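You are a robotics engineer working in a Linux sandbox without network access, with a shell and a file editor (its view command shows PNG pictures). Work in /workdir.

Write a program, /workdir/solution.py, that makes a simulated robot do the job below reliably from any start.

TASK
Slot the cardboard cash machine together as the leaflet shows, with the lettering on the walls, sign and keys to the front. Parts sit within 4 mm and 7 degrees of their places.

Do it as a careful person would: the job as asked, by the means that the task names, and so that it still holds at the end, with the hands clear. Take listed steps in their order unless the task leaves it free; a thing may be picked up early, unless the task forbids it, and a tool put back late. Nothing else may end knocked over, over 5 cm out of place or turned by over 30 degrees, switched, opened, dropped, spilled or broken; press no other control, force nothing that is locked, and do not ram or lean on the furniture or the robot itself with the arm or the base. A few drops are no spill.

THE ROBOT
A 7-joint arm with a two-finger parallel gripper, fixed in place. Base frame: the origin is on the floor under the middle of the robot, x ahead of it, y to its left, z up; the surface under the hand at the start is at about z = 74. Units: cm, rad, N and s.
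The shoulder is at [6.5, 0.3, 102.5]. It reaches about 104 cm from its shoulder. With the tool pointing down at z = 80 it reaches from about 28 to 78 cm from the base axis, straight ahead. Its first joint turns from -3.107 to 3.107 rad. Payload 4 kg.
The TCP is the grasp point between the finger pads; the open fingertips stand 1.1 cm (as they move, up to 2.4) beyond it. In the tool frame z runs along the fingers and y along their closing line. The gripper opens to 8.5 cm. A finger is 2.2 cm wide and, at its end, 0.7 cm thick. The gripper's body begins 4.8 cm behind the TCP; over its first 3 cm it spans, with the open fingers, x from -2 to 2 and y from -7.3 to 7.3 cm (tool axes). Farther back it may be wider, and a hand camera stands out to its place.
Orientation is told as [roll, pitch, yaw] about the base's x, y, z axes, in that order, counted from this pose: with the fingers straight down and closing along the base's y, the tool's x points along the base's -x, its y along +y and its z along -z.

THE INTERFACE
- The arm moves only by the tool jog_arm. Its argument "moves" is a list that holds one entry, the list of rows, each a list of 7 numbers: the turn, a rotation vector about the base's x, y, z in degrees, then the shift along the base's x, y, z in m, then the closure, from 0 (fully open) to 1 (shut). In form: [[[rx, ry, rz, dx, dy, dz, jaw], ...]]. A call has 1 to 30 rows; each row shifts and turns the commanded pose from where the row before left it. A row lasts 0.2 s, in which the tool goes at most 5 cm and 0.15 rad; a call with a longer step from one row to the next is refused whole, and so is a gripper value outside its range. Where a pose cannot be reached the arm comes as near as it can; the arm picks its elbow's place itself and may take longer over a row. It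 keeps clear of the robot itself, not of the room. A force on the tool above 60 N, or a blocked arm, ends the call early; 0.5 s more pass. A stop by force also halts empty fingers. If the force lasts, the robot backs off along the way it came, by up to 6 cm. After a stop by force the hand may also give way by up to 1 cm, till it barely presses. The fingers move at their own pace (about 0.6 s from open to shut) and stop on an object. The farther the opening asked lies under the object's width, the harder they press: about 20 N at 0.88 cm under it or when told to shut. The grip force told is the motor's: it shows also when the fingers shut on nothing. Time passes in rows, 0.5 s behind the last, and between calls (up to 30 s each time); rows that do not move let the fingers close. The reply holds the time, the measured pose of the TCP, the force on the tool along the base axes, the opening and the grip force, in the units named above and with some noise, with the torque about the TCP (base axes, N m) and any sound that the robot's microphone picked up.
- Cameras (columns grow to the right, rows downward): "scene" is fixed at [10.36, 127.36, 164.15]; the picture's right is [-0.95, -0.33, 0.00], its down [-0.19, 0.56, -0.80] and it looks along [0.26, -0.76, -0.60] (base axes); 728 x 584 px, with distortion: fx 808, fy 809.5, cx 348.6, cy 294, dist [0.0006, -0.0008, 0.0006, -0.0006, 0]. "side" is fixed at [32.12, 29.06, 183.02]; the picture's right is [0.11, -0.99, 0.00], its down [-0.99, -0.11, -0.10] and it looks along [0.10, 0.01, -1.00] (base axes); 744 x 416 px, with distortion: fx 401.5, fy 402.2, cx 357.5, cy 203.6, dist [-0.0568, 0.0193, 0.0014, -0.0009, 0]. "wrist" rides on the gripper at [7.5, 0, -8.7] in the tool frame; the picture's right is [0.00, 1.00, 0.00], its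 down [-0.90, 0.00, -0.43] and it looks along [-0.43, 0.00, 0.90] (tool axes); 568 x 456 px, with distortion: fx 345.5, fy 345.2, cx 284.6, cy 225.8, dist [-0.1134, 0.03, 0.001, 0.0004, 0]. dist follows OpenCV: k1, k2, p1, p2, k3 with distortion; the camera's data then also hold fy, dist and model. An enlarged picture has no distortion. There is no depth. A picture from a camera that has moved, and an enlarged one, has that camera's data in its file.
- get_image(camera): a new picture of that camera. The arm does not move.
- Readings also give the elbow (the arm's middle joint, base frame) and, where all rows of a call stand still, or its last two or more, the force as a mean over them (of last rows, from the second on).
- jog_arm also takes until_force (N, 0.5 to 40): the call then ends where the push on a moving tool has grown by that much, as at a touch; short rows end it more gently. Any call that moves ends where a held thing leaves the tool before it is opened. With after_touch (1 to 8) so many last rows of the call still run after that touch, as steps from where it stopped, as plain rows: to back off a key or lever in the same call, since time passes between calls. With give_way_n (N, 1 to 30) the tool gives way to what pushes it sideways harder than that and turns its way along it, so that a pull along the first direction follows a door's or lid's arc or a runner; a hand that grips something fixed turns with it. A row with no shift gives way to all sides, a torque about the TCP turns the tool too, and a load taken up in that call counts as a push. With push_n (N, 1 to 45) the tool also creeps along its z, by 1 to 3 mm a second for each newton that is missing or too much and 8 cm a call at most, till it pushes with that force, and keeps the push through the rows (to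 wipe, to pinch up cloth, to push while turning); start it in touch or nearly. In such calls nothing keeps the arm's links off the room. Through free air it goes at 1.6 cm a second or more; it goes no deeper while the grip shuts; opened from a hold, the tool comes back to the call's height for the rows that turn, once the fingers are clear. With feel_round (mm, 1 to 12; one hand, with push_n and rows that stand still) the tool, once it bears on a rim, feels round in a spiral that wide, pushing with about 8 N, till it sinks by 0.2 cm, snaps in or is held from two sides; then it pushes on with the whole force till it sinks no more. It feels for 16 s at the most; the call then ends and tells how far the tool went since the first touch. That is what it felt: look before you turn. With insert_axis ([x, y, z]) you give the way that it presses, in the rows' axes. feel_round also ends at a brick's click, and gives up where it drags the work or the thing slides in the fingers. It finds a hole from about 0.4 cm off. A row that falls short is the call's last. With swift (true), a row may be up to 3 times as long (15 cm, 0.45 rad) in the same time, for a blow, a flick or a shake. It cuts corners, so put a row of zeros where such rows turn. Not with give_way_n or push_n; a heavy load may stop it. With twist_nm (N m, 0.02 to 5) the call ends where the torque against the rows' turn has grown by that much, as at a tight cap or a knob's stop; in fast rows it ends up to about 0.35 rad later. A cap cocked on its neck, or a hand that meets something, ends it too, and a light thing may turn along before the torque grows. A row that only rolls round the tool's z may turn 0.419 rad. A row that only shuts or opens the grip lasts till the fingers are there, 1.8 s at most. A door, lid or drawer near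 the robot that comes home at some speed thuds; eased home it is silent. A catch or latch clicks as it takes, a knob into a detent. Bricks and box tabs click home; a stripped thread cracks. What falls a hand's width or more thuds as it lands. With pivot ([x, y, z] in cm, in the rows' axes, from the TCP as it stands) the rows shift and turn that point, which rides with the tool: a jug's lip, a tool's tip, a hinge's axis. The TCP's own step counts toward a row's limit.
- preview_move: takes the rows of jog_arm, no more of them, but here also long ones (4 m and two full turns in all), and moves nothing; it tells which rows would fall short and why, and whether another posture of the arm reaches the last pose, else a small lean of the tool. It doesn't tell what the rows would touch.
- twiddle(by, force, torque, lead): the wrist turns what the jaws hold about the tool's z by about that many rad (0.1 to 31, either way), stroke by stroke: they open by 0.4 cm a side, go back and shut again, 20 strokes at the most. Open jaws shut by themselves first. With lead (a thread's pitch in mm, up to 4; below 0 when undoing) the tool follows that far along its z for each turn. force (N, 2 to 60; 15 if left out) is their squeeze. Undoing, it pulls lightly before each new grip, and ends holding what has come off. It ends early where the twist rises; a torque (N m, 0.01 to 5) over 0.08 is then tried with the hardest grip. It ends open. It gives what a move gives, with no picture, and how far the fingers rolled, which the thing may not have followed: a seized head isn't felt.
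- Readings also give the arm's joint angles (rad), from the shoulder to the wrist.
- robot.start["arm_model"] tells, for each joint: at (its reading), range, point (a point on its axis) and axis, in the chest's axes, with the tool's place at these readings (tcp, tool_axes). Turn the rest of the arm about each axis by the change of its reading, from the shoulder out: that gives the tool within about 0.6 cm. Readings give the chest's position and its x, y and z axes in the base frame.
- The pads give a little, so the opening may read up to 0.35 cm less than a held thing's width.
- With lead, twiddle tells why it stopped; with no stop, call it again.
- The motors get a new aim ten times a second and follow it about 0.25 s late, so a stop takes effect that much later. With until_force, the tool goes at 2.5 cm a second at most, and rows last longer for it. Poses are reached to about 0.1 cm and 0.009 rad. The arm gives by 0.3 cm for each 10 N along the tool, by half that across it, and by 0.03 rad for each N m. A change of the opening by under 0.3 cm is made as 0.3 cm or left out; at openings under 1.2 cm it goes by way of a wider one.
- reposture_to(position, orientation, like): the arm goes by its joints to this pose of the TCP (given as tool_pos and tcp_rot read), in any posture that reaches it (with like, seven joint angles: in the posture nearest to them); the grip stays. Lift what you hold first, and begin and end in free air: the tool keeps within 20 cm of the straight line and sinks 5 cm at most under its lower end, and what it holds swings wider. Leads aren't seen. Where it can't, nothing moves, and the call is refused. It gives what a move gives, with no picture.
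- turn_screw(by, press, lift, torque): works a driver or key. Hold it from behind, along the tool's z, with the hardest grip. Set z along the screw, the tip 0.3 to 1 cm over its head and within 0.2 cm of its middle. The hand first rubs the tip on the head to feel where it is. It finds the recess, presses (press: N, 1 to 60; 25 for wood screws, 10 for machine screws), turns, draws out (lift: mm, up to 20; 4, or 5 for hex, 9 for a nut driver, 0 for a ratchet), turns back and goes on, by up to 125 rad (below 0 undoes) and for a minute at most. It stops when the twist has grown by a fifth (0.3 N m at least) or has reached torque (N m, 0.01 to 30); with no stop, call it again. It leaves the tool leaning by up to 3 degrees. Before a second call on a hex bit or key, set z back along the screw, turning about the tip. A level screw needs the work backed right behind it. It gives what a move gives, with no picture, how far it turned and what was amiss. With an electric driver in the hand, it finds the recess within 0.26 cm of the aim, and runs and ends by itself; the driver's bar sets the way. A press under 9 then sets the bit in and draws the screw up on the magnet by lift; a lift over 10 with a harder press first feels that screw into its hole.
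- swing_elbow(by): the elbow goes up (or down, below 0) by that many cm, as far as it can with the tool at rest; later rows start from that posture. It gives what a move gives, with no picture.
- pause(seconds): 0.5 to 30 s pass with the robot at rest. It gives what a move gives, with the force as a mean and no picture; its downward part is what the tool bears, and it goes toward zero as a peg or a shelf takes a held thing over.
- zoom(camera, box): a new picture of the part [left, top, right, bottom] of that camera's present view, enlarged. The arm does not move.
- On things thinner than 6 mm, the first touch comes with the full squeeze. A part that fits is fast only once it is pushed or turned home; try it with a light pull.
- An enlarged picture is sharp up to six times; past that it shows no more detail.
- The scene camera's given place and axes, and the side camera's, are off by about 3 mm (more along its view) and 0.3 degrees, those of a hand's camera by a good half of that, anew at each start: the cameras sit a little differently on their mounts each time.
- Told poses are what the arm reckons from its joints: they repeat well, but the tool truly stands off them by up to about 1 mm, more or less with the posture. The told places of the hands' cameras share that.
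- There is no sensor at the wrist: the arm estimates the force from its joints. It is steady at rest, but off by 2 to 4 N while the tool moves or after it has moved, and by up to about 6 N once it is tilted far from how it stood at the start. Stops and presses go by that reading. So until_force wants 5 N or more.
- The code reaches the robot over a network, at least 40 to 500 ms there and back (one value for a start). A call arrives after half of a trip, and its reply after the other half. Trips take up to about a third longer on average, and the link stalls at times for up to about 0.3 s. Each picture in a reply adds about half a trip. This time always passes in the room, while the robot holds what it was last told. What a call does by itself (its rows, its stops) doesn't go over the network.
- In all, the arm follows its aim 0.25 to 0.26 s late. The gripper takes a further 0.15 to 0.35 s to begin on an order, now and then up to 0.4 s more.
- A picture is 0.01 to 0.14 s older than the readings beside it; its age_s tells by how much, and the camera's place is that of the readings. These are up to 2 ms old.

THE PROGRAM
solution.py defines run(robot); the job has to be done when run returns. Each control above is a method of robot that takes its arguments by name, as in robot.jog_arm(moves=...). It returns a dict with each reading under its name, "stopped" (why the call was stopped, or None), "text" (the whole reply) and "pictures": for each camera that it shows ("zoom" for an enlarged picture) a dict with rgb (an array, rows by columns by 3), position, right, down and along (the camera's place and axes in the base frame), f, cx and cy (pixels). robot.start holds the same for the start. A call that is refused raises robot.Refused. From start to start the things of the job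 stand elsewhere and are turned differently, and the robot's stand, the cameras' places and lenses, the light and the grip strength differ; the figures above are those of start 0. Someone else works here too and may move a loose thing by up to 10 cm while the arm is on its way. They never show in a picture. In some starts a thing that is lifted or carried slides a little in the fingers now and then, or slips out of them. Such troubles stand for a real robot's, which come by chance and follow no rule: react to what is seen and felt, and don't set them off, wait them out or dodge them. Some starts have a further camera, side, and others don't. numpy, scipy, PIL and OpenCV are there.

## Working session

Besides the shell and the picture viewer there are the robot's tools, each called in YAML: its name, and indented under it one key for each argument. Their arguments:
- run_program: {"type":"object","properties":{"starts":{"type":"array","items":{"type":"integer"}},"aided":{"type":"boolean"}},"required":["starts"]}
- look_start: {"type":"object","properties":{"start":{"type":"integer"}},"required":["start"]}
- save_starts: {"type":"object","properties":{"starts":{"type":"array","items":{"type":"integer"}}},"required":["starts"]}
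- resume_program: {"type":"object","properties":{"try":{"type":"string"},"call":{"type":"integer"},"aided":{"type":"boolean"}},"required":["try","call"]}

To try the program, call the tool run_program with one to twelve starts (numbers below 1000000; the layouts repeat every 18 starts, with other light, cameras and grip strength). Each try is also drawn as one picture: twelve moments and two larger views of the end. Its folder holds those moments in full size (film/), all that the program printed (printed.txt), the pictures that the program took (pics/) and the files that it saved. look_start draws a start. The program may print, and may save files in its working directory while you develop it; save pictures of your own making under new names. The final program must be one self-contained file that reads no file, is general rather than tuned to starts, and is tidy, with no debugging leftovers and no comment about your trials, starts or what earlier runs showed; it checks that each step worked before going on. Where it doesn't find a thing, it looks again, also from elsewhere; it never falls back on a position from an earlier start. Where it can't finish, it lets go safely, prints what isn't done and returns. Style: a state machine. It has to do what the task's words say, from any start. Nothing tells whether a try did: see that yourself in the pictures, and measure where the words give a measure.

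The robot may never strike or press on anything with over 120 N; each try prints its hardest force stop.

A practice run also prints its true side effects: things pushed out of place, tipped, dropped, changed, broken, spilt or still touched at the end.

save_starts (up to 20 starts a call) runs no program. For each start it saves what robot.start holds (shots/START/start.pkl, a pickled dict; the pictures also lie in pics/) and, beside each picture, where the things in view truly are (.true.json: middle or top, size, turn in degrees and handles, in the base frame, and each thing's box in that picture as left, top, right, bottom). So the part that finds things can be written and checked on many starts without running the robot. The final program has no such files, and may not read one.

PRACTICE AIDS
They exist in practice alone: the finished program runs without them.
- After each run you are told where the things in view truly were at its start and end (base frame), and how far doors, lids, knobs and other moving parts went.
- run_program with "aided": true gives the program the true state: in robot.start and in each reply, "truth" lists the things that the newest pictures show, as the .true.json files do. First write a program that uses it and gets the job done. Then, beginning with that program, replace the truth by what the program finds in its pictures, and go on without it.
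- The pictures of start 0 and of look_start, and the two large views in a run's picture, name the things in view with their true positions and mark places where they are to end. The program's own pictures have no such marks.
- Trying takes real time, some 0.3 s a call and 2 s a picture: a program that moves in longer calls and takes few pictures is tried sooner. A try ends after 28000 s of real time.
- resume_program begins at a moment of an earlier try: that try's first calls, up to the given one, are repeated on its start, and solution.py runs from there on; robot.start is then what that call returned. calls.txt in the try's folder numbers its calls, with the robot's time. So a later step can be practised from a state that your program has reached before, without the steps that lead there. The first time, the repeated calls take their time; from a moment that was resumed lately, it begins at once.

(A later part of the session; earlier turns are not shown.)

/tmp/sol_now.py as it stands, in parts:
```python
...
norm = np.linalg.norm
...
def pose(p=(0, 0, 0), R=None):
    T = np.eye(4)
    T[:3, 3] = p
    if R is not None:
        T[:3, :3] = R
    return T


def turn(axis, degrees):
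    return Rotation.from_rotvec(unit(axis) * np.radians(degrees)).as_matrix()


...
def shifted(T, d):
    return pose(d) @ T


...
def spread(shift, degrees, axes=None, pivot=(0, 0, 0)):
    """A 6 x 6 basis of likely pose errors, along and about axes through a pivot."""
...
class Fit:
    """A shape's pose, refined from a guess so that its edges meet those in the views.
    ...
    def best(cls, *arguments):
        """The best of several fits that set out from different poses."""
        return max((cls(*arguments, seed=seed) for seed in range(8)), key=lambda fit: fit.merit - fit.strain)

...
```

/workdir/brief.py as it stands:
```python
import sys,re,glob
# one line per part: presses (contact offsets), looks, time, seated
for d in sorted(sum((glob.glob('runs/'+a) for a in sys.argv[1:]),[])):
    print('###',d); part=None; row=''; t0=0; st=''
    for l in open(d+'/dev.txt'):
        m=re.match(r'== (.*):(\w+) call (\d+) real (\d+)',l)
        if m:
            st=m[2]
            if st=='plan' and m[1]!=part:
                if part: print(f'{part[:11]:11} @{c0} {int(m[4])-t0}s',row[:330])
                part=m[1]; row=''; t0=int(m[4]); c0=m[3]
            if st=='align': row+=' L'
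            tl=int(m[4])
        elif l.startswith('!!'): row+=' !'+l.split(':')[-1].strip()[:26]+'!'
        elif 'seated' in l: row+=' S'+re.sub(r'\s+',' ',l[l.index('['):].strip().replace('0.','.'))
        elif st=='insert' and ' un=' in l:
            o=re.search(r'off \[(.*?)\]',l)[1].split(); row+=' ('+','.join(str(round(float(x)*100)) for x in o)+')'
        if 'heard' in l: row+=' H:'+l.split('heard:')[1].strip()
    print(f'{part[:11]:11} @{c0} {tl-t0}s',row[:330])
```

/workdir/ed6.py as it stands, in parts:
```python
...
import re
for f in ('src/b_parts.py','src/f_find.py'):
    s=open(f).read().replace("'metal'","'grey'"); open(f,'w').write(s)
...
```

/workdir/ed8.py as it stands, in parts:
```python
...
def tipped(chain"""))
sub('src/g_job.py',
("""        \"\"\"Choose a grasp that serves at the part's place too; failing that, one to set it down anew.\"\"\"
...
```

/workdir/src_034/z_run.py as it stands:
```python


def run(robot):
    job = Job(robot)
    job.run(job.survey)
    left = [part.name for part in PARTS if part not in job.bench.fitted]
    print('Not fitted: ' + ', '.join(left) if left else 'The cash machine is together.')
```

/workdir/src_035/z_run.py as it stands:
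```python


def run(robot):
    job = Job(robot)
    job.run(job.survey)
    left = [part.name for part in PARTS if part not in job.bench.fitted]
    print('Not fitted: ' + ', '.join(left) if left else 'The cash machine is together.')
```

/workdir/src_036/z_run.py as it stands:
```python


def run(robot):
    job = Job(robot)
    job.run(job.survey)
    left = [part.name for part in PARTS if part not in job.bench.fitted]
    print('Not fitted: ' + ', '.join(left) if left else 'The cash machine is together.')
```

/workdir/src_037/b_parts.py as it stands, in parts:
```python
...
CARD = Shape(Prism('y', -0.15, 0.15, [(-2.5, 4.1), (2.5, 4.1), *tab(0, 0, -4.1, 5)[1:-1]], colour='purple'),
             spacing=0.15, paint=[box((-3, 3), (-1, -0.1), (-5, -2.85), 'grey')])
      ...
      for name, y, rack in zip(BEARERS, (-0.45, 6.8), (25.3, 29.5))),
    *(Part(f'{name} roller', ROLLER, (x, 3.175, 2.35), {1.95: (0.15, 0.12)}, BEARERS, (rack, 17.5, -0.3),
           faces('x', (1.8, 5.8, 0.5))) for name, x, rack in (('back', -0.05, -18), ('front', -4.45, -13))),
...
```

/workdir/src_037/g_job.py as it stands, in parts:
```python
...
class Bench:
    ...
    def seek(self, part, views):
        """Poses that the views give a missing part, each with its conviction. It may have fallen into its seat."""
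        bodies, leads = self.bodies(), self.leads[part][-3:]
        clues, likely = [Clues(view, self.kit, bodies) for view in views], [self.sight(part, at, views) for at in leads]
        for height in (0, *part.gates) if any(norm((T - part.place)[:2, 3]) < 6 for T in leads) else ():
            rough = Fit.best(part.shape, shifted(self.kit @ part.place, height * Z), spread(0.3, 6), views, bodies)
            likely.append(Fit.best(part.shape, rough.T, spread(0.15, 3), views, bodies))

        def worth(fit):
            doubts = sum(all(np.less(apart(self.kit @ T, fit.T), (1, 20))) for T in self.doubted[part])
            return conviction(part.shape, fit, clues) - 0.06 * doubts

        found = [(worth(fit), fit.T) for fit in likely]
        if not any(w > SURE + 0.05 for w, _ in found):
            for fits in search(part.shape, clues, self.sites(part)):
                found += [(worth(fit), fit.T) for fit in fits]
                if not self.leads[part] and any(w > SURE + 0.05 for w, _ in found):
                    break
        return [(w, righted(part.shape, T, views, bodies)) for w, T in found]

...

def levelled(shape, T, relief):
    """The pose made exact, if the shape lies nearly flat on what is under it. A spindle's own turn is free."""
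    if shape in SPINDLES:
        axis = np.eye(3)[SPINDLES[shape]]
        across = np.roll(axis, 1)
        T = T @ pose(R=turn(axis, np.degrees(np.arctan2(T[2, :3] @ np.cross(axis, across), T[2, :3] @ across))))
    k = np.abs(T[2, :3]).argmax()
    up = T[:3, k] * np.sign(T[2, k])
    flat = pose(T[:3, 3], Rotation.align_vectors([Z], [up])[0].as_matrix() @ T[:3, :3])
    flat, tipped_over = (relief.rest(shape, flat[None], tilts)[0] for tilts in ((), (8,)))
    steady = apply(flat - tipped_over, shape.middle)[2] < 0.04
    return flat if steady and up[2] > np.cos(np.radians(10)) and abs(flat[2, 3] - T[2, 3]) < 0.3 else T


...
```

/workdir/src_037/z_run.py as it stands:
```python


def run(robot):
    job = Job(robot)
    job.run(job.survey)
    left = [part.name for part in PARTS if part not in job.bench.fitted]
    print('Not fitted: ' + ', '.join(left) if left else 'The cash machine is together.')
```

```bash
cd /workdir; echo ------; cat build.py; echo ------; cat tail4.py; echo ------; cat hooks.py | head -150; echo -----; cat replay.py; echo ----; cat t77.py
```

```text
------
import glob,sys,pickle,base64
# build.py            -> final;  build.py dev [upto=N] [limit=S] [from=RUN:label[:nth]]
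src=''.join(open(f).read() for f in sorted(glob.glob('/workdir/src/[a-y]_*.py')))
if sys.argv[1:2]==['dev']:
    o={}
    for a in sys.argv[2:]:
        k,v=a.split('=')
        if k=='from':
            run,label,*n=v.split('/'); L=pickle.load(open(glob.glob(f'/workdir/runs/{run}')[0]+'/log.pkl','rb'))
            call,label,data=[s for s in L['states'] if s[1]==label][int(n[0]) if n else 0]
            o.update(state=base64.b64encode(data).decode(),at=label.split(':')[1],call=call); print('resume',run,'call',call)
        elif k=='tail': o['tail']=v
        else: o[k]=int(v)
    src+='\n\nOPTIONS='+repr(o)+'\n'+open('/workdir/hooks.py').read()+(open(o['tail']).read() if 'tail' in o else '')
else: src+=open('/workdir/src/z_run.py').read()
open('/workdir/solution.py','w').write(src)
compile(src,'solution.py','exec'); print(len(src.splitlines()),'lines')
------

T2=dict(plan=None,armed=None,dropped=set(),failed=set())
def scenario(self):
    if T2['plan'] is None:
        rng=T2['rng']=np.random.default_rng(int(abs(self.bench.kit[:2,3]).sum()*1e5)%100000)
        names=[p.name for p in PARTS if p.name!='back wall']
        w=np.array([{'card':2.5,'roof':2,'motor':1.5,'key block':2,'money':1.5,'deck':1.5,'sign':1.3}.get(n,.7) for n in names])
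        T2['plan']=[str(n) for n in rng.choice(names,OPTIONS.get('drops',6),replace=False,p=w/w.sum())]
        T2['drag']=[n for n in T2['plan'] if rng.random()<OPTIONS.get('drag',0)/100]
        print('scenario',T2['plan'],'drag',T2['drag'])
    return T2['plan']
Bench.missing=lambda self:[p for p in PARTS if p not in self.at and p not in T2['failed']]
def choose(self):
    scenario(self)
    for p in PARTS:
        if self.setbacks[p]>=PATIENCE and p not in T2['failed'] or any(h in [f.name for f in T2['failed']] for h in p.hosts):
            if p not in T2['failed']: print('GIVEN UP',p.name)
            T2['failed'].add(p)
    left=[p for p in PARTS if p not in self.bench.fitted and p not in T2['failed']]
    if not left: return self.finish if self.inspected else self.inspect
    self.part,self.grasp=left[0],None
    return self.scan if self.bench.missing() else self.plan
Job.choose=choose; trace('choose')
_carry=Job.carry; _move=Arm.move
def carry(self):
    if self.part.name in scenario(self) and self.part not in T2['dropped']:
        T2['dropped'].add(self.part); T2['armed']=min(.99,T2['rng'].uniform(.05,1.25))
    return _carry(self)
def move(self,*poses,stride=4.6,**o):
    if T2['armed'] and len(poses)>3:
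        rows=self.rows(poses,stride,.145); k=int(T2['armed']*len(rows)); log('   DROP at',round(T2['armed'],2)); T2['armed']=None
        rows=[list(r) for r in rows[:k+1]]
        for r in rows[-2:]: r[6]=max(0,1-(self.width+1.2)/8.55)
        while len(rows)>30: self.robot.jog_arm(moves=[rows[:20]]); rows=rows[20:]
        self.robot.jog_arm(moves=[rows]); self.note(self.robot.pause(seconds=1)); self.squeeze=0
        return False
    return _move(self,*poses,stride=stride,**o)
Job.carry=carry; Arm.move=move
------
import resource,pickle,time,io,base64,zlib,traceback,builtins
np.set_printoptions(precision=2,suppress=True,linewidth=200,floatmode='fixed')
def show(T):
    d=unstep(T); return np.r_[d[:3],np.degrees(d[3:])]
LOG=dict(calls=0,views=[],fits=[],label='',t0=time.time(),states=[],sim=0,brief=[])
_f=open('dev.txt','w',buffering=1)
def log(*a): builtins.print(*a,file=_f)
def print(*a): builtins.print(*a); log('!!',*a)
JOB=[None]
def hook(robot):
    def wrap(name):
        f=getattr(robot,name)
        def g(**k):
            t=time.time(); LOG['calls']+=name!='preview_move' or COUNT_PREVIEW
            try: r=f(**k)
            except robot.Refused as e: log('   REFUSED',name,e); raise
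            if 'tool_pos' in r:
                LOG['sim']=r['t']; j=JOB[0]; off=''
                if j is not None and j.held is not None and j.goal is not None:
                    j.arm.note(r); off=f"off {j.bench.kit[:3,:3].T@j.offset()} rot {np.degrees(j.bench.kit[:3,:3].T@Rotation.from_matrix((j.arm.tool@j.held@inv(j.goal))[:3,:3]).as_rotvec())}"
                log(f"   {LOG['calls']} {name[:3]}",len(k['moves'][0]) if 'moves' in k else '',*[f'{x[:2]}={k[x]}' for x in k if x not in('moves','position','orientation','like')],'t',r['t'],off or r['tool_pos'],'F',r['contact_force'],'w',r['gripper_width'],r['grip_force'],*(('q',np.round(r['joint angles'],1).tolist()) if len(k.get('moves',[[0]*9])[0])>8 and 'until_force' not in k else ()),f'{time.time()-t:.0f}s',(r['stopped'] or '')[:48],*[f'{x}:{r[x]}' for x in r if x not in KEYS0 and not x.startswith('stopped')])
            elif name=='preview_move' and 'fall' in r['text']: log('   preview',len(k['moves'][0]),r['text'][:300])
            return r
        setattr(robot,name,g)
    for n in ('jog_arm','reposture_to','preview_move','zoom','get_image','swing_elbow','pause'): wrap(n)
COUNT_PREVIEW=True
KEYS0={'stopped','text','t','tool_pos','tcp_rot','contact_force','torque','gripper_width','grip_force','joint angles','elbow','chest position','chest axes','pictures',"joints allow a turn about the tool's z of",'mean force','hardest press of base, trunk or arm so far','stops so far'}

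Fit.matches=[]
_peaks=Edges.peaks
def peaks(self,*a):
    self.last=_peaks(self,*a); return self.last
Edges.peaks=peaks
_settle=Fit.settle
def settle(self,sets,*a):
    r=_settle(self,sets,*a); self.matches=[(s.view,s.points,s.pixels+s.normals*s.last[0][:,None],s.normals,s.last[1]) for s in sets]; return r
Fit.settle=settle
_look=Eyes.look
def look(self,name,points=None):
    v=_look(self,name,points); v.call=LOG['calls']
    LOG['views'].append(dict(call=v.call,name=name,T=v.T,tool=self.arm.tool,width=self.arm.width,joints=self.arm.joints,label=LOG['label'])); return v
Eyes.look=look
SHAPES={id(v):k for k,v in list(globals().items()) if isinstance(v,Shape)}
_fit=Fit.__init__
def fit(self,shape,guess,basis,views,*a,**k):
    _fit(self,shape,guess,basis,views,*a,**k)
    if 'seed' not in k: tell(self,shape,guess,basis,views)
_best=Fit.best
def best(*a):
    f=_best(*a); tell(f,*a[:4]); return f
Fit.best=best
def tell(self,shape,guess,basis,views):
    n=SHAPES.get(id(shape),'group'); calls=[getattr(v,'call',0) for v in views]
    if not LOG.get('quiet'):
        log('     fit',n,calls,show(inv(guess)@self.T),f'{self.support:.2f}/{self.merit:.2f}',self.count,'sd',norm(self.doubt[:3],axis=1))
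        LOG['fits'].append(dict(name=n,guess=guess,basis=basis,T=self.T,calls=calls,viewT=[v.T for v in views],label=LOG['label'],support=self.support,matches=[(getattr(m[0],'call',0),m[0].project(apply(self.T,m[1])).astype(np.float32),m[4].astype(np.float32)) for m in self.matches]))
Fit.__init__=fit
def quiet(name,tell=None):
    f=globals()[name]
    def g(*a,**k):
        LOG['quiet']=True; t=time.time()
        try: r=f(*a,**k)
        finally: LOG['quiet']=False
        if tell: log('    ',name,tell(r,*a),f'{time.time()-t:.0f}s')
        return r
    globals()[name]=g
quiet('find_kit'); _seek=Bench.seek; _adopt=Bench.adopt
def seek(self,part,views):
    LOG['quiet']=True; LOG['tf']=time.time(); LOG['conv']=[]; LOG['nv']=len(views)
    try: return _seek(self,part,views)
    finally: LOG['quiet']=False
def adopt(self,part,found,least):
    _adopt(self,part,found,least)
    log('     find',part.name,LOG['nv'],show(self.at[part]) if part in self.at else None,[(round(c,2),*(inv(self.kit)@T)[:3,3].round(1).tolist()) for c,T in sorted(LOG['conv'],key=lambda x:-x[0])[:3]],f"{time.time()-LOG['tf']:.0f}s")
Bench.seek,Bench.adopt=seek,adopt
_conv=conviction
def conviction(shape,fit,clues):
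    r=float(_conv(shape,fit,clues)); LOG['conv'].append((r,fit.T)); return r
_sway=Bench.sway
def sway(self,*a):
    r=_sway(self,*a); log('     sway',r,np.degrees([self.at[w][1,2] for w in self.swaying()])); return r
Bench.sway=sway
quiet('choose_grasp',lambda g,*a:g and f"c{g.cost:.2f} w{g.width} o{g.opening:.1f} r{g.release:.1f} tcp{g.tool[:3,3]} z{g.tool[:3,2]} cam{g.tool[:3,0]}")
_like=likeness
def likeness(shape,fit,tints):
    r=_like(shape,fit,tints)
    if not LOG.get('quiet'): log(f'     like {r:.2f}')
    return r
class P(pickle.Pickler):
    def persistent_id(self,o):
        if isinstance(o,Part): return ('part',o.name)
        if o is JOB[0].robot: return ('robot',0)
        if isinstance(o,(Obstacles,Shape)): return ('none',0)
        if isinstance(o,np.ndarray):
            if o.size>20000: return ('none',0)
            for p in PARTS:
                if o is p.rack: return ('rack',p.name)
        if isinstance(o,type) and globals().get(o.__name__) is o and o.__name__ in('Job','Arm','Eyes','Pilot','Bench','Chain','View','Grasp','Hunt'): return ('class',o.__name__)
def snapshot(j):
    b=io.BytesIO(); P(b,protocol=2).dump(j); return zlib.compress(b.getvalue())
def restore(data,robot):
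    PART={p.name:p for p in PARTS}
    class U(pickle.Unpickler):
        def persistent_load(self,i): return {'part':lambda:PART[i[1]],'robot':lambda:robot,'none':lambda:None,'rack':lambda:PART[i[1]].rack,'class':lambda:globals()[i[1]]}[i[0]]()
    return U(io.BytesIO(zlib.decompress(data))).load()
class Halt(BaseException): pass
def trace(name):
    f=getattr(Job,name)
    def g(self):
        JOB[0]=self; LOG['label']=f'{self.part.name if self.part else ""}:{name}'
        if name=='choose' and len(self.bench.fitted)>=LOG.get('upto',99): raise Halt
        if time.time()-LOG['t0']>LOG.get('limit',1e9): raise Halt
        log(f"== {LOG['label']} call {LOG['calls']} real {time.time()-LOG['t0']:.0f}"+f' mem {resource.getrusage(0).ru_maxrss//1024}'*(name=='choose'))
        try: LOG['states'].append((LOG['calls'],LOG['label'],snapshot(self)))
        except Exception as e: log('snapshot failed',e)
        if name=='choose': dump()
        try: r=f(self)
        except Exception as e:
            if not isinstance(e,Setback): log(traceback.format_exc()[-900:])
            raise
        if name=='verify' and self.part in self.bench.at: log('     seated',self.part.name,show(inv(self.part.place)@self.bench.at[self.part]))
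        return r
    setattr(Job,name,g)
for n in [n for n in 'survey choose scan plan approach drag grip carry align align_again insert release verify recover finish set_down put_back inspect abandon'.split() if hasattr(Job,n)]: trace(n)
def dump(**k): pickle.dump({**LOG,**k},open('log.pkl','wb'))
def run(robot):
    hook(robot); LOG.update(OPTIONS)
    if 'state' in OPTIONS:
        j=restore(base64.b64decode(OPTIONS['state']),robot); state=getattr(j,OPTIONS['at']); LOG['calls']=OPTIONS['call']; LOG['state']=None
    else: j=Job(robot); state=j.survey
    JOB[0]=j; j.__dict__.setdefault('drags',Counter())
    try: j.run(state)
    except Halt: pass
    except Exception: print(traceback.format_exc()[-900:])
    finally: dump(kit=j.bench.kit,mounts=j.eyes.mounts)
    builtins.print('fitted',len(j.bench.fitted),'sim',LOG['sim'],'real',round(time.time()-LOG['t0']))
PATIENCE=OPTIONS.get('patience',3)
-----
from dev import *
import io,zlib,sys
def restore(data):
    class U(pickle.Unpickler):
        def persistent_load(self,i): return {'part':lambda:PART[i[1]],'robot':lambda:None,'none':lambda:None,'rack':lambda:PART[i[1]].rack,'class':lambda:globals()[i[1]]}[i[0]]()
    j=U(io.BytesIO(zlib.decompress(data))).load(); b=j.bench
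    if not hasattr(b,'leads'):
        b.fitted=set(b.fitted); b.leads=defaultdict(list,{p:v[::-1] if isinstance(v,list) else [v] for p,v in b.lost.items()}); b.doubted=defaultdict(list)
        j.shunned=defaultdict(list); j.setbacks=Counter(); j.inspected=True; j.__dict__.pop('staging')
        if j.grasp: j.grasp.gates=None; j.way=j.grasp.way
    return j
def moments(run,state,parts=None,first=False):
    """job at the beginning of each such state, with eyes that give the recorded views"""
    d='runs/'+run; L=pickle.load(open(d+'/log.pkl','rb'))
    files=sorted(f for f in glob.glob(d+'/pics/*.png') if not os.path.basename(f).startswith('000')); files.sort(key=lambda f:int(os.path.basename(f).split('_')[0]))
    S=L['states']; done=set()
    for k,(call,label,data) in enumerate(S):
        name,st=label.split(':')
        if st!=state or (parts and not any(p in name if p!='card' else p==name for p in parts)) or (first and label in done): continue
        done.add(label)
        end=S[k+1][0] if k+1<len(S) else 1e9
        ms=[(f,m) for f,m in zip(files,L['views']) if call<m['call']<=end]
        if not ms: continue
        j=restore(data); j.views=[]; j.call=call; j.run_name=run
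        for f,m in ms:
            v=View(picture(f)); v.T=m['T'].copy(); v.name=m['name']; v.call=m['call']; v.file=f
            v.hand=[(hand(round(m['width'],1),m['name']!='wrist'),m['tool'])]+(j.arm.chain.limbs(m['joints']) if m['name']!='wrist' else [])
            j.views.append(v)
        m=ms[0][1]; j.arm.tool,j.arm.width,j.arm.joints=m['tool'],m['width'],m['joints']
        j.eyes.look=lambda name,points=None,j=j: next(v for v in j.views if v.name==name)
        j.old=[f for f in L['fits'] if f['calls'] and call<f['calls'][0]<=end]
        yield j
def fmt(a): return '['+' '.join(f'{x:5.2f}' for x in a)+']'
----
from replay import *
import time
for j in moments('036_start155','scan',['card'],first=True):
    b,part=j.bench,j.part; views=j.views[:5]; shape=part.shape; bodies=b.bodies()
    print([fmt(show(T)) for T in b.leads[part]])
    clues=[Clues(v,b.kit,bodies) for v in views]
    for h in (4.4,6.2):
        for a in (-45,-25,25,45):
            t=time.time()
            f=Fit.best(shape,b.kit@shifted(part.place,h*Z)@pose(-2*Z,turn(Y,a))@pose(2*Z),spread(0.4,8),views,bodies); f=Fit.best(shape,f.T,spread(0.15,3),views,bodies)
            print(h,a,f'{time.time()-t:.0f}s sup {f.support:.2f} mer {f.merit:.2f} n {f.count} conv {conviction(shape,f,clues):.2f}',fmt(show(inv(b.kit)@f.T)))
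    print([v.call for v in views])
```

```bash
cd /workdir && for d in runs/037_*; do echo "$d: $(grep -v '^$' $d/printed.txt | tr '\n' '|' | cut -c1-400)"; done; tail -n 30 runs/036_start155/dev.txt | cut -c1-200; ls runs/036_start155 | head -20
```

```text
runs/037_start160: The cash machine is together.|
runs/037_start161: The cash machine is together.|
runs/037_start162: The cash machine is together.|
runs/037_start163: battery: the battery is not where it was|The cash machine is together.|
runs/037_start164: The cash machine is together.|
runs/037_start165: front roller: it does not sit in its place|front roller: it does not sit in its place|The cash machine is together.|
runs/037_start166: The cash machine is together.|
runs/037_start167: motor: it has slipped out of the fingers|motor: it has slid too far in the fingers|The cash machine is together.|
runs/037_start168: The cash machine is together.|
runs/037_start169: The cash machine is together.|
runs/037_start170: The cash machine is together.|
runs/037_start171: The cash machine is together.|
== card:scan call 675 real 3021
   677 jog 21 t 1357.0 [57.41, 19.61, 105.73] F [0.2, 0.9, 1.2] w 8.53 0.2 q [0.2, 0.6, -0.3, 1.0, 0.2, 1.6, -0.5] 4s 
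   681 jog 5 t 1359.0 [48.41, 27.58, 105.59] F [0.4, -0.1, 1.0] w 8.53 0.0 1s 
   684 jog 6 t 1361.1 [56.07, 34.62, 105.58] F [-0.3, 0.7, 1.0] w 8.53 0.0 1s 
     find card 5 None [(0.71, 3.7, -21.2, -1.0), (0.71, 8.5, -17.8, 0.6), (0.7, 3.7, -21.1, -1.0)] 41s
   688 jog 9 t 1394.0 [66.13, 14.12, 100.62] F [-0.1, 1.4, 0.0] w 8.53 0.1 q [0.1, 0.8, -0.3, 0.8, 0.2, 1.6, -0.3] 3s 
   692 jog 6 t 1396.3 [57.06, 6.07, 100.64] F [0.2, 0.7, 0.3] w 8.53 0.0 2s 
   695 jog 6 t 1398.5 [66.03, -1.83, 100.63] F [0.6, 0.2, 0.3] w 8.53 0.0 2s 
     find card 10 None [(0.64, 3.6, -21.1, -1.0), (0.56, 9.9, -28.4, 1.1), (0.56, 9.8, -28.6, 1.0)] 61s
   699 jog 9 t 1431.3 [41.87, -8.12, 95.92] F [1.1, 1.2, 1.4] w 8.53 0.0 q [-0.5, 0.3, -0.3, 1.9, 0.1, 1.0, 0.1] 3s 
   703 jog 5 t 1433.3 [41.95, 4.38, 95.96] F [-0.1, 0.1, 0.8] w 8.53 0.1 1s 
   706 jog 5 t 1435.2 [41.96, 16.88, 95.97] F [1.3, 0.7, 0.3] w 8.53 0.3 2s 
   709 jog 5 t 1437.1 [41.86, 29.35, 95.92] F [-0.3, 1.2, 2.0] w 8.53 0.0 1s 
   712 jog 6 t 1439.1 [41.9, 41.93, 95.9] F [-0.4, 0.8, 1.6] w 8.53 0.0 1s 
     find card 14 None [(0.63, 3.6, -21.0, -1.0), (0.56, -1.8, -6.1, 8.7), (0.56, 10.5, -29.6, 3.3)] 53s
   716 jog 11 t 1472.3 [50.2, 62.43, 105.25] F [-0.7, -0.2, 1.1] w 8.53 0.1 q [0.8, 0.9, -0.4, 0.7, 0.4, 1.2, -1.1] 3s 
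   720 jog 6 t 1474.7 [52.86, 50.75, 107.74] F [-0.1, -0.9, 1.0] w 8.53 0.1 2s 
   723 jog 7 t 1477.7 [55.4, 36.87, 108.53] F [0.2, 0.7, 0.9] w 8.53 0.1 3s 
   726 jog 7 t 1479.9 [59.02, 21.85, 108.56] F [-0.1, 0.2, 1.5] w 8.53 0.0 2s 
   729 jog 7 t 1482.2 [59.08, 3.9, 108.49] F [0.0, 0.6, 1.6] w 8.53 0.0 2s 
   732 jog 8 t 1484.8 [59.05, -14.21, 108.56] F [0.3, -0.2, 2.0] w 8.53 0.0 3s 
     find card 15 None [(0.8, 5.1, -27.6, 0.8), (0.79, 5.1, -27.9, 1.1), (0.79, 5.1, -25.9, 2.7)] 43s
   736 jog 8 t 1517.4 [36.98, -14.07, 108.56] F [1.3, 1.1, 1.4] w 8.53 0.0 3s 
   740 jog 8 t 1520.8 [37.1, 3.74, 108.58] F [0.7, 0.5, 1.0] w 8.53 0.0 3s 
   743 jog 7 t 1523.0 [37.06, 21.88, 108.51] F [0.0, 0.5, 0.8] w 8.53 0.1 2s 
   745 swi  by=15 t 1524.7 [37.05, 21.85, 108.54] F [0.1, 0.5, 0.4] w 8.53 0.1 q [0.1, 0.2, -0.6, 1.5, 0.1, 1.4, -0.7] 2s  out of reach, approached as far as the arm can:row 1
   747 jog 8 t 1527.1 [37.03, 39.9, 108.54] F [-0.2, 1.1, 1.0] w 8.53 0.0 2s 
   750 jog 6 t 1529.3 [34.99, 53.53, 108.4] F [-0.6, 0.1, 1.2] w 8.53 0.1 2s 
   753 jog 5 t 1531.1 [33.07, 64.88, 106.84] F [-0.5, -0.6, 0.9] w 8.53 0.1 2s 
     find card 15 [  5.06 -27.95   1.08 -61.98 -58.82 -72.53] [(0.73, 5.1, -30.5, 1.9), (0.73, 5.1, -28.9, 1.3), (0.72, 5.1, -29.7, 1.5)] 45s
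calls.txt
dev.txt
film
film.png
log.pkl
pics
printed.txt
solution.py
```

```bash
cd /workdir && python - <<'EOF'
import re
p='src/g_job.py'; s=open(p).read()
old='''        for height in (0, *part.gates) if any(norm((T - part.place)[:2, 3]) < 6 for T in leads) else ():
            rough = Fit.best(part.shape, shifted(self.kit @ part.place, height * Z), spread(0.3, 6), views, bodies)
            likely.append(Fit.best(part.shape, rough.T, spread(0.15, 3), views, bodies))
'''
new='''        for at, basis in lodgings(part) if any(norm((T - part.place)[:2, 3]) < 6 for T in leads) else ():
            rough = Fit.best(part.shape, self.kit @ at, basis, views, bodies)
            likely.append(Fit.best(part.shape, rough.T, spread(0.15, 3), views, bodies))
'''
assert s.count(old)==1; s=s.replace(old,new)
old='''def levelled(shape, T, relief):'''
new='''def lodgings(part):
    """Poses in which a part that falls at its seat may come to rest, with their errors. The card may hang askew."""
    for height in (0, *part.gates):
        at = shifted(part.place, height * Z)
        yield at, spread(0.3, 6)
        for swing in (-35, 35) if part.shape is CARD and height else ():
            yield at @ pose(-2 * Z, turn(Y, swing)) @ pose(2 * Z), spread(0.4, 8)


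def levelled(shape, T, relief):'''
assert s.count(old)==1; s=s.replace(old,new)
open(p,'w').write(s)
p='src/b_parts.py'; s=open(p).read()
old="{1.95: (0.15, 0.12)}"; assert s.count(old)==1
s=s.replace(old,"{1.95: (0.15, 0.3)}"); open(p,'w').write(s)
EOF
OMP_NUM_THREADS=1 python build.py dev 'from=036_start155/card:scan' limit=900 patience=8; grep -n "card:" runs/036_start155/dev.txt | head -12
```

```text
resume 036_start155 call 373
2545 lines
578:== card:plan call 360 real 1162
580:== card:approach call 360 real 1165
584:== card:grip call 364 real 1173
590:== card:carry call 369 real 1181
594:!! card: it has slipped out of the fingers
595:== card:recover call 372 real 1191
597:== card:choose call 373 real 1192 mem 321
598:== card:scan call 373 real 1193
623:== card:plan call 441 real 1605
624:== card:inspect call 441 real 1605
643:== card:choose call 451 real 1660 mem 682
644:== card:plan call 451 real 1660
```

resume_program:
  try: "036_start155"
  call: 373

```text
start 155: the program ran to its end; ended at 610 s after 0 calls; force stops 0; side effects: none; picture: runs/038_start155/film.png
truly, at the start (base frame, cm): yellow motor middle [38.1, -5.1, 75.7], turned 59.0 degrees; red battery middle [41.8, 23.9, 77.2], turned 10.0 degrees; card sleeve middle [48.1, -8.1, 77.3], turned -3.0 degrees; white receipt roll middle [37.2, 7.2, 75.5], turned -6.0 degrees; roller bearer middle [45.0, 63.5, 77.4], turned 0.0 degrees; roller bearer middle [45.0, 59.3, 77.4], turned 0.0 degrees; note roller middle [42.0, 51.5, 76.3], turned 0.0 degrees; note roller middle [47.0, 51.5, 76.3], turned 0.0 degrees; play money bundle middle [43.4, 41.1, 75.4], turned 171.0 degrees; side wall middle [48.0, 72.5, 82.9], turned 0.0 degrees; side wall middle [48.0,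 68.0, 82.9], turned 0.0 degrees; front wall middle [60.0, 5.0, 77.8], turned -90.0 degrees; back wall middle [70.0, 5.0, 81.8], turned -90.0 degrees; screen panel middle [65.0, 5.0, 78.8], turned -90.0 degrees; deck panel middle [65.9, 62.5, 77.0], turned -90.0 degrees; key block middle [44.0, 29.5, 75.4], turned -90.0 degrees
truly, at the end (base frame, cm): yellow motor middle [57.2, 30.9, 76.9], turned 0.0 degrees; red battery middle [64.6, 30.0, 78.4], turned 90.0 degrees; card sleeve middle [57.3, 27.7, 78.7], turned 90.0 degrees; white receipt roll middle [64.9, 37.0, 78.1], turned -99.0 degrees; roller bearer middle [57.8, 40.8, 78.0], turned 0.0 degrees; roller bearer middle [57.8, 33.6, 78.0], turned 0.0 degrees; note roller middle [59.9, 37.3, 79.0], turned 180.0 degrees; note roller middle [55.6, 37.3, 79.0], turned 180.0 degrees; play money bundle middle [58.0, 37.1, 80.5], turned 90.0 degrees; side wall middle [60.0, 42.5, 83.5], turned 0.0 degrees; side wall middle [60.0, 25.5, 83.5], turned 0.0 degrees; front wall middle [53.5, 34.0, 79.6], turned -90.0 degrees; back wall middle [66.6, 34.1, 83.6], turned -90.0 degrees; screen panel middle [63.1, 34.1, 86.6], turned -90.0 degrees; deck panel middle [56.8, 34.1, 83.6], turned -90.0 degrees; key block middle [44.0, 29.5, 75.4], turned -90.0 degrees
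fitted 15 sim 0 real 943
```

```bash
cd /workdir && grep -vE "^ +fit |preview" runs/038_start155/dev.txt | cut -c1-220 | head -90
```

```text
(no output)
```

View /workdir/runs/038_start155/film.png

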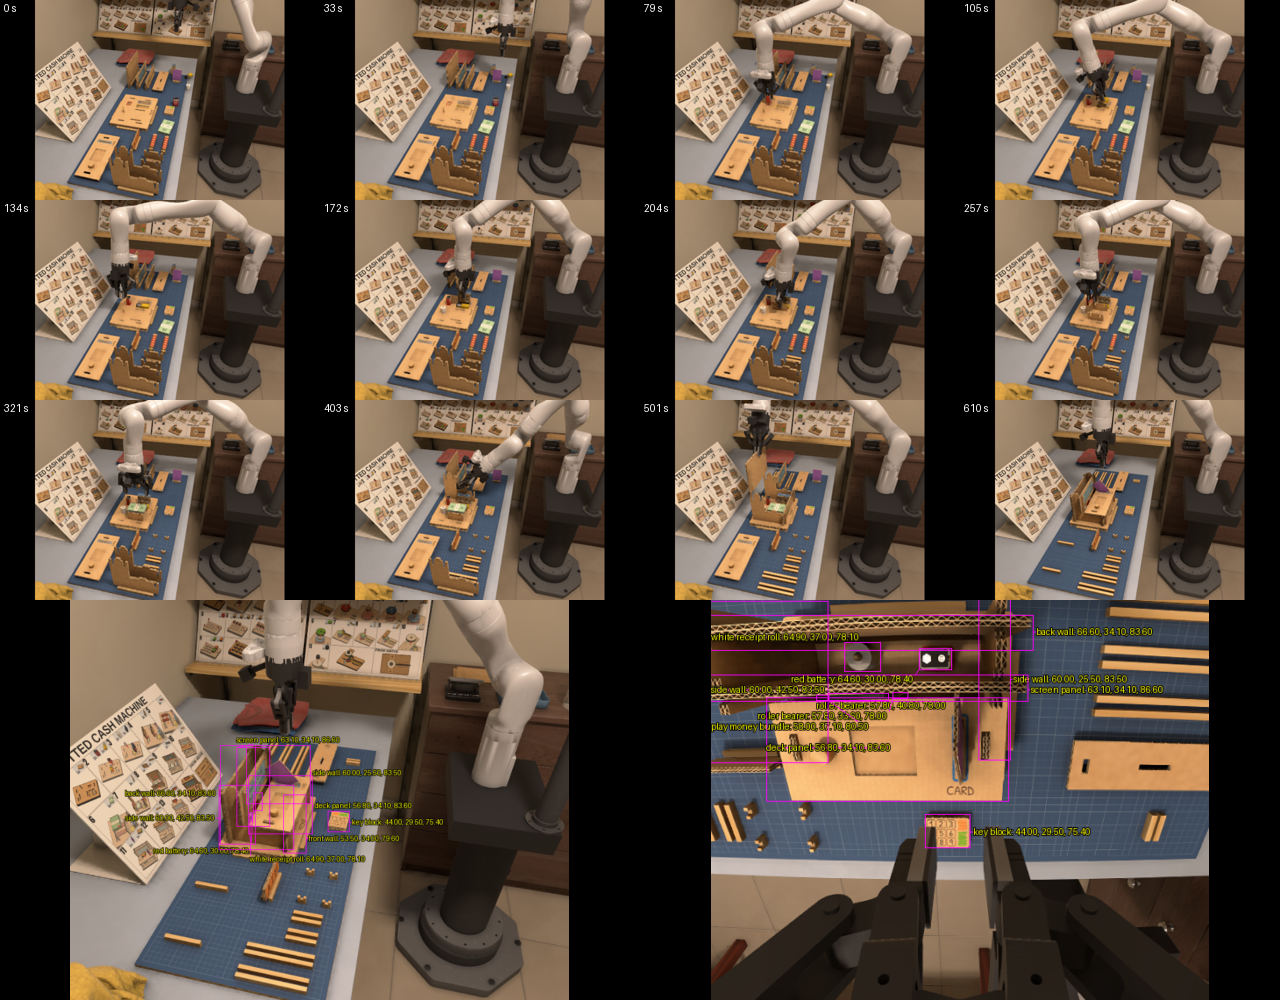

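```bash
cd /workdir && OMP_NUM_THREADS=1 python build.py dev 'from=036_start155/card:scan' limit=2000 patience=8
```

```text
resume 036_start155 call 373
2545 lines
```

resume_program:
  try: "036_start155"
  call: 373

```text
start 155: the program ran to its end; ended at 975 s after 186 calls; force stops 0; side effects: none; picture: runs/039_start155/film.png
truly, at the start (base frame, cm): yellow motor middle [38.1, -5.1, 75.7], turned 59.0 degrees; red battery middle [41.8, 23.9, 77.2], turned 10.0 degrees; card sleeve middle [48.1, -8.1, 77.3], turned -3.0 degrees; white receipt roll middle [37.2, 7.2, 75.5], turned -6.0 degrees; roller bearer middle [45.0, 63.5, 77.4], turned 0.0 degrees; roller bearer middle [45.0, 59.3, 77.4], turned 0.0 degrees; note roller middle [42.0, 51.5, 76.3], turned 0.0 degrees; note roller middle [47.0, 51.5, 76.3], turned 0.0 degrees; play money bundle middle [43.4, 41.1, 75.4], turned 171.0 degrees; side wall middle [48.0, 72.5, 82.9], turned 0.0 degrees; side wall middle [48.0, 68.0, 82.9], turned 0.0 degrees; front wall middle [60.0, 5.0, 77.8], turned -90.0 degrees; back wall middle [70.0, 5.0, 81.8], turned -90.0 degrees; screen panel middle [65.0, 5.0, 78.8], turned -90.0 degrees; deck panel middle [65.9, 62.5, 77.0], turned -90.0 degrees; key block middle [44.0, 29.5, 75.4], turned -90.0 degrees
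truly, at the end (base frame, cm): red battery middle [64.6, 30.0, 78.4], turned 90.0 degrees; white receipt roll middle [64.9, 37.0, 78.1], turned -99.0 degrees; side wall middle [60.1, 42.6, 83.5], turned 0.0 degrees; side wall middle [60.1, 25.6, 83.5], turned 0.0 degrees; front wall middle [53.5, 34.1, 79.6], turned -90.0 degrees; back wall middle [66.6, 34.1, 83.6], turned -90.0 degrees; screen panel middle [63.1, 34.1, 86.6], turned -90.0 degrees; deck panel middle [56.9, 34.1, 83.6], turned -90.0 degrees; key block middle [57.1, 34.6, 83.5], turned -90.0 degrees; purple cash card middle [57.2, 27.7, 81.2], turned -1.0 degrees; roof panel middle [64.8, 34.2, 90.9], turned -90.0 degrees; orange sign middle [64.8, 34.2, 92.3], turned -90.0 degrees; slotted base middle [60.1, 34.0, 77.6], turned -90.0 degrees; blue work board middle [55.5, 34.0, 75.3], turned -90.0 degrees; cash machine leaflet middle [89.6, 36.8, 87.3], turned -90.0 degrees
truly, parts that move: hole punch lever turns from 0 (shut) to 16 (open) degrees: -0 at the start, -0 to -0 on the way, -0 at the end
fitted 19 sim 975.0 real 798
```

```bash
cd /workdir && grep -vE "^ +fit |preview| jog " runs/039_start155/dev.txt | cut -c1-200 | head -60; python brief.py '039*' | cut -c1-220
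```

```text
== card:scan call 373 real 1
     find card 5 None [(0.86, -1.8, -6.2, 8.7), (0.85, -1.8, -6.2, 8.7), (0.69, 3.7, -21.1, -1.0)] 45s
     find card 12 None [(0.86, -1.8, -6.2, 8.7), (0.86, -1.8, -6.2, 8.7), (0.68, 3.6, -21.0, -1.0)] 52s
     find card 15 None [(0.75, -0.7, -13.1, 0.8), (0.73, -1.1, -13.6, 1.3), (0.7, -1.0, -11.7, 1.3)] 53s
     find card 15 [-1.77 -6.17  8.67 -2.71 38.44 -0.03] [(0.65, -1.7, -6.2, 8.7), (0.65, -1.7, -6.2, 8.7), (0.53, 2.2, -23.7, -0.6)] 52s
== card:plan call 441 real 346
== card:inspect call 441 real 346
== card:choose call 451 real 394 mem 627
== card:plan call 451 real 394
     choose_grasp c1.67 w0.3 o1.3 r1.3 tcp[-1.79  0.00  5.03] z[ 0.50  0.00 -0.87] cam[0.87 0.00 0.50] 2s
== card:approach call 451 real 395
== card:grip call 455 real 407
== card:carry call 460 real 417
== card:align call 463 real 426
== card:insert call 465 real 430
== card:release call 473 real 503
== card:verify call 475 real 508
     seated card [-0.05  0.11 -0.12  1.22  0.40 -0.72]
== card:choose call 477 real 510 mem 627
== key block:plan call 477 real 510
     choose_grasp c2.87 w5.6 o6.6 r6.2 tcp[-1.63  0.00  1.94] z[ 0.26  0.00 -0.97] cam[0.97 0.00 0.26] 3s
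== key block:approach call 477 real 513
     like 1.10
== key block:grip call 480 real 520
== key block:carry call 485 real 528
== key block:align call 488 real 535
== key block:insert call 490 real 539
== key block:release call 492 real 549
== key block:verify call 494 real 559
     seated key block [ 0.02  0.04 -0.07  0.29  0.19 -0.12]
== key block:choose call 496 real 562 mem 627
== roof:plan call 496 real 562
     choose_grasp c3.06 w5.8 o7.3 r6.9 tcp[ 0.00 -0.14  0.75] z[ 0.00  0.13 -0.99] cam[ 0.00 -0.99 -0.13] 1s
== roof:approach call 496 real 564
== roof:grip call 499 real 570
== roof:carry call 504 real 578
== roof:align call 507 real 587
== roof:insert call 509 real 591
== roof:align call 520 real 685
== roof:insert call 522 real 688
== roof:release call 524 real 698
== roof:verify call 526 real 704
     seated roof [-0.01  0.12 -0.01  0.13 -0.17  0.27]
== roof:choose call 528 real 707 mem 627
== sign:plan call 528 real 707
     choose_grasp c0.82 w0.6 o1.6 r1.7 tcp[ 0.00 -0.20  1.99] z[ 0.00  0.13 -0.99] cam[0.00 0.99 0.13] 1s
== sign:approach call 528 real 709
== sign:grip call 531 real 718
== sign:carry call 536 real 727
== sign:align call 539 real 738
== sign:insert call 541 real 741
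== sign:release call 543 real 755
== sign:verify call 545 real 759
     seated sign [-0.03  0.12  0.04  0.41  0.71  0.05]
== sign:choose call 547 real 762 mem 627
== sign:inspect call 547 real 762
== sign:choose call 557 real 789 mem 627
== sign:finish call 557 real 789
### runs/039_start155
card        @441 164s  L (-2,4,665) (2,6,594) (6,8,418) (2,18,417) (5,-21,1) (1,-8,0) S[-.05 .11 -.12 1.22 .40 -.72]
key block   @477 52s  L (3,-4,73) (-1,8,-7) S[ .02 .04 -.07 .29 .19 -.12]
roof        @496 145s  L (-3,-2,152) (10,9,103) (1,9,102) (1,-10,101) (5,-6,102) (-17,6,101) (-17,9,102) L (2,-6,145) (8,4,6) S[-.01 .12 -.01 .13 -.17 .27]
sign        @528 82s  L (10,-4,162) (-6,4,-4) S[-.03 .12 .04 .41 .71 .05]
```

View /workdir/runs/039_start155/film.png

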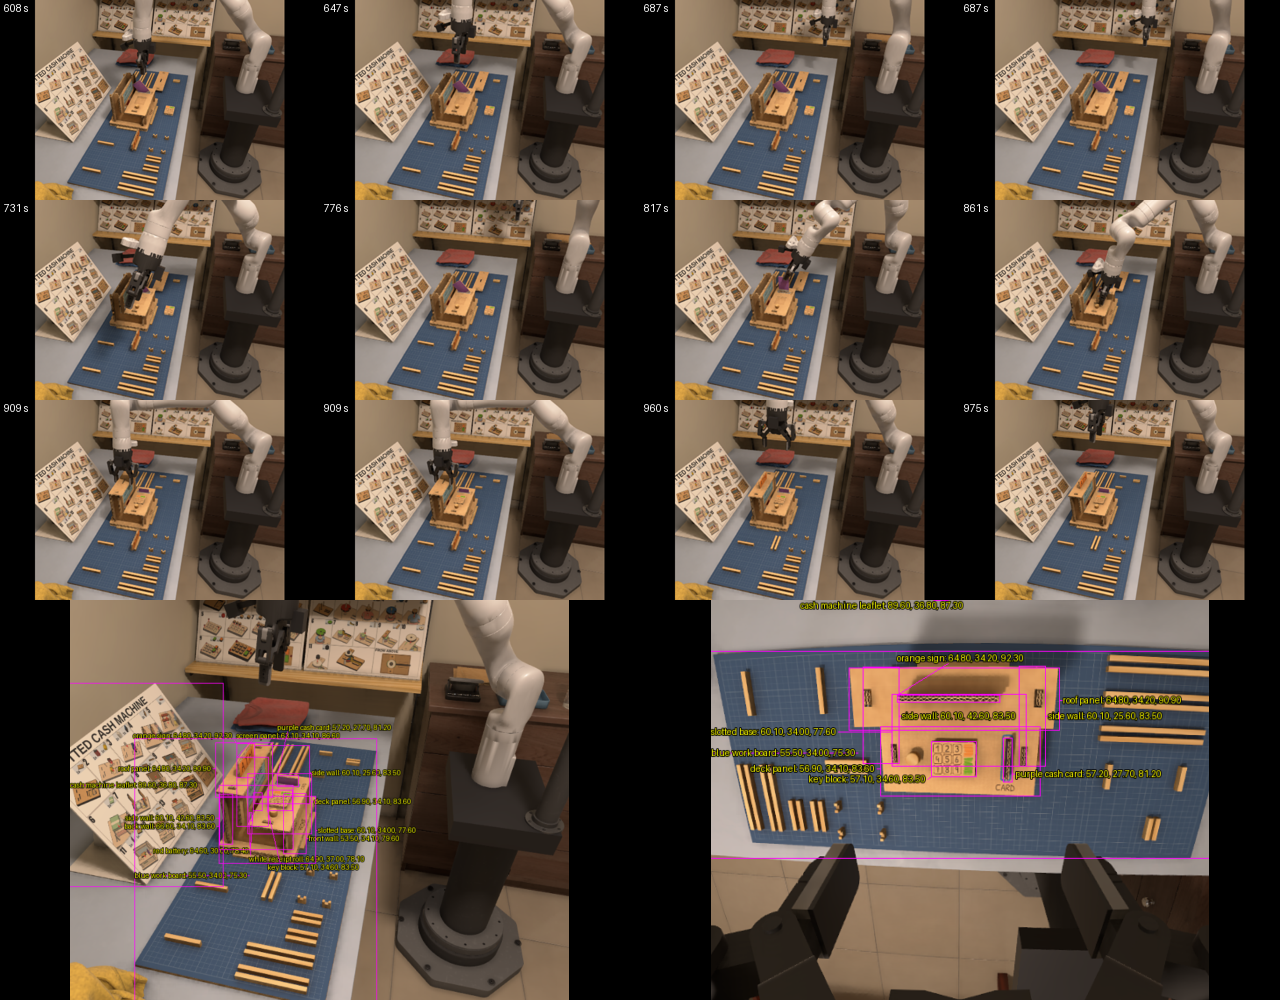

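```bash
cd /workdir && python build.py && python unused.py && cp -r src src_040 && diff <(cat src_037/*.py) <(cat src/*.py); awk 'length>120' solution.py | wc -l
```

```text
2412 lines
477c477
<     *(Part(f'{name} roller', ROLLER, (x, 3.175, 2.35), {1.95: (0.15, 0.12)}, BEARERS, (rack, 17.5, -0.3),
---
>     *(Part(f'{name} roller', ROLLER, (x, 3.175, 2.35), {1.95: (0.15, 0.3)}, BEARERS, (rack, 17.5, -0.3),
1630,1631c1630,1631
<         for height in (0, *part.gates) if any(norm((T - part.place)[:2, 3]) < 6 for T in leads) else ():
<             rough = Fit.best(part.shape, shifted(self.kit @ part.place, height * Z), spread(0.3, 6), views, bodies)
---
>         for at, basis in lodgings(part) if any(norm((T - part.place)[:2, 3]) < 6 for T in leads) else ():
>             rough = Fit.best(part.shape, self.kit @ at, basis, views, bodies)
1821a1822,1830
> 
> 
> def lodgings(part):
>     """Poses in which a part that falls at its seat may come to rest, with their errors. The card may hang askew."""
>     for height in (0, *part.gates):
>         at = shifted(part.place, height * Z)
>         yield at, spread(0.3, 6)
>         for swing in (-35, 35) if part.shape is CARD and height else ():
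>             yield at @ pose(-2 * Z, turn(Y, swing)) @ pose(2 * Z), spread(0.4, 8)
0
```

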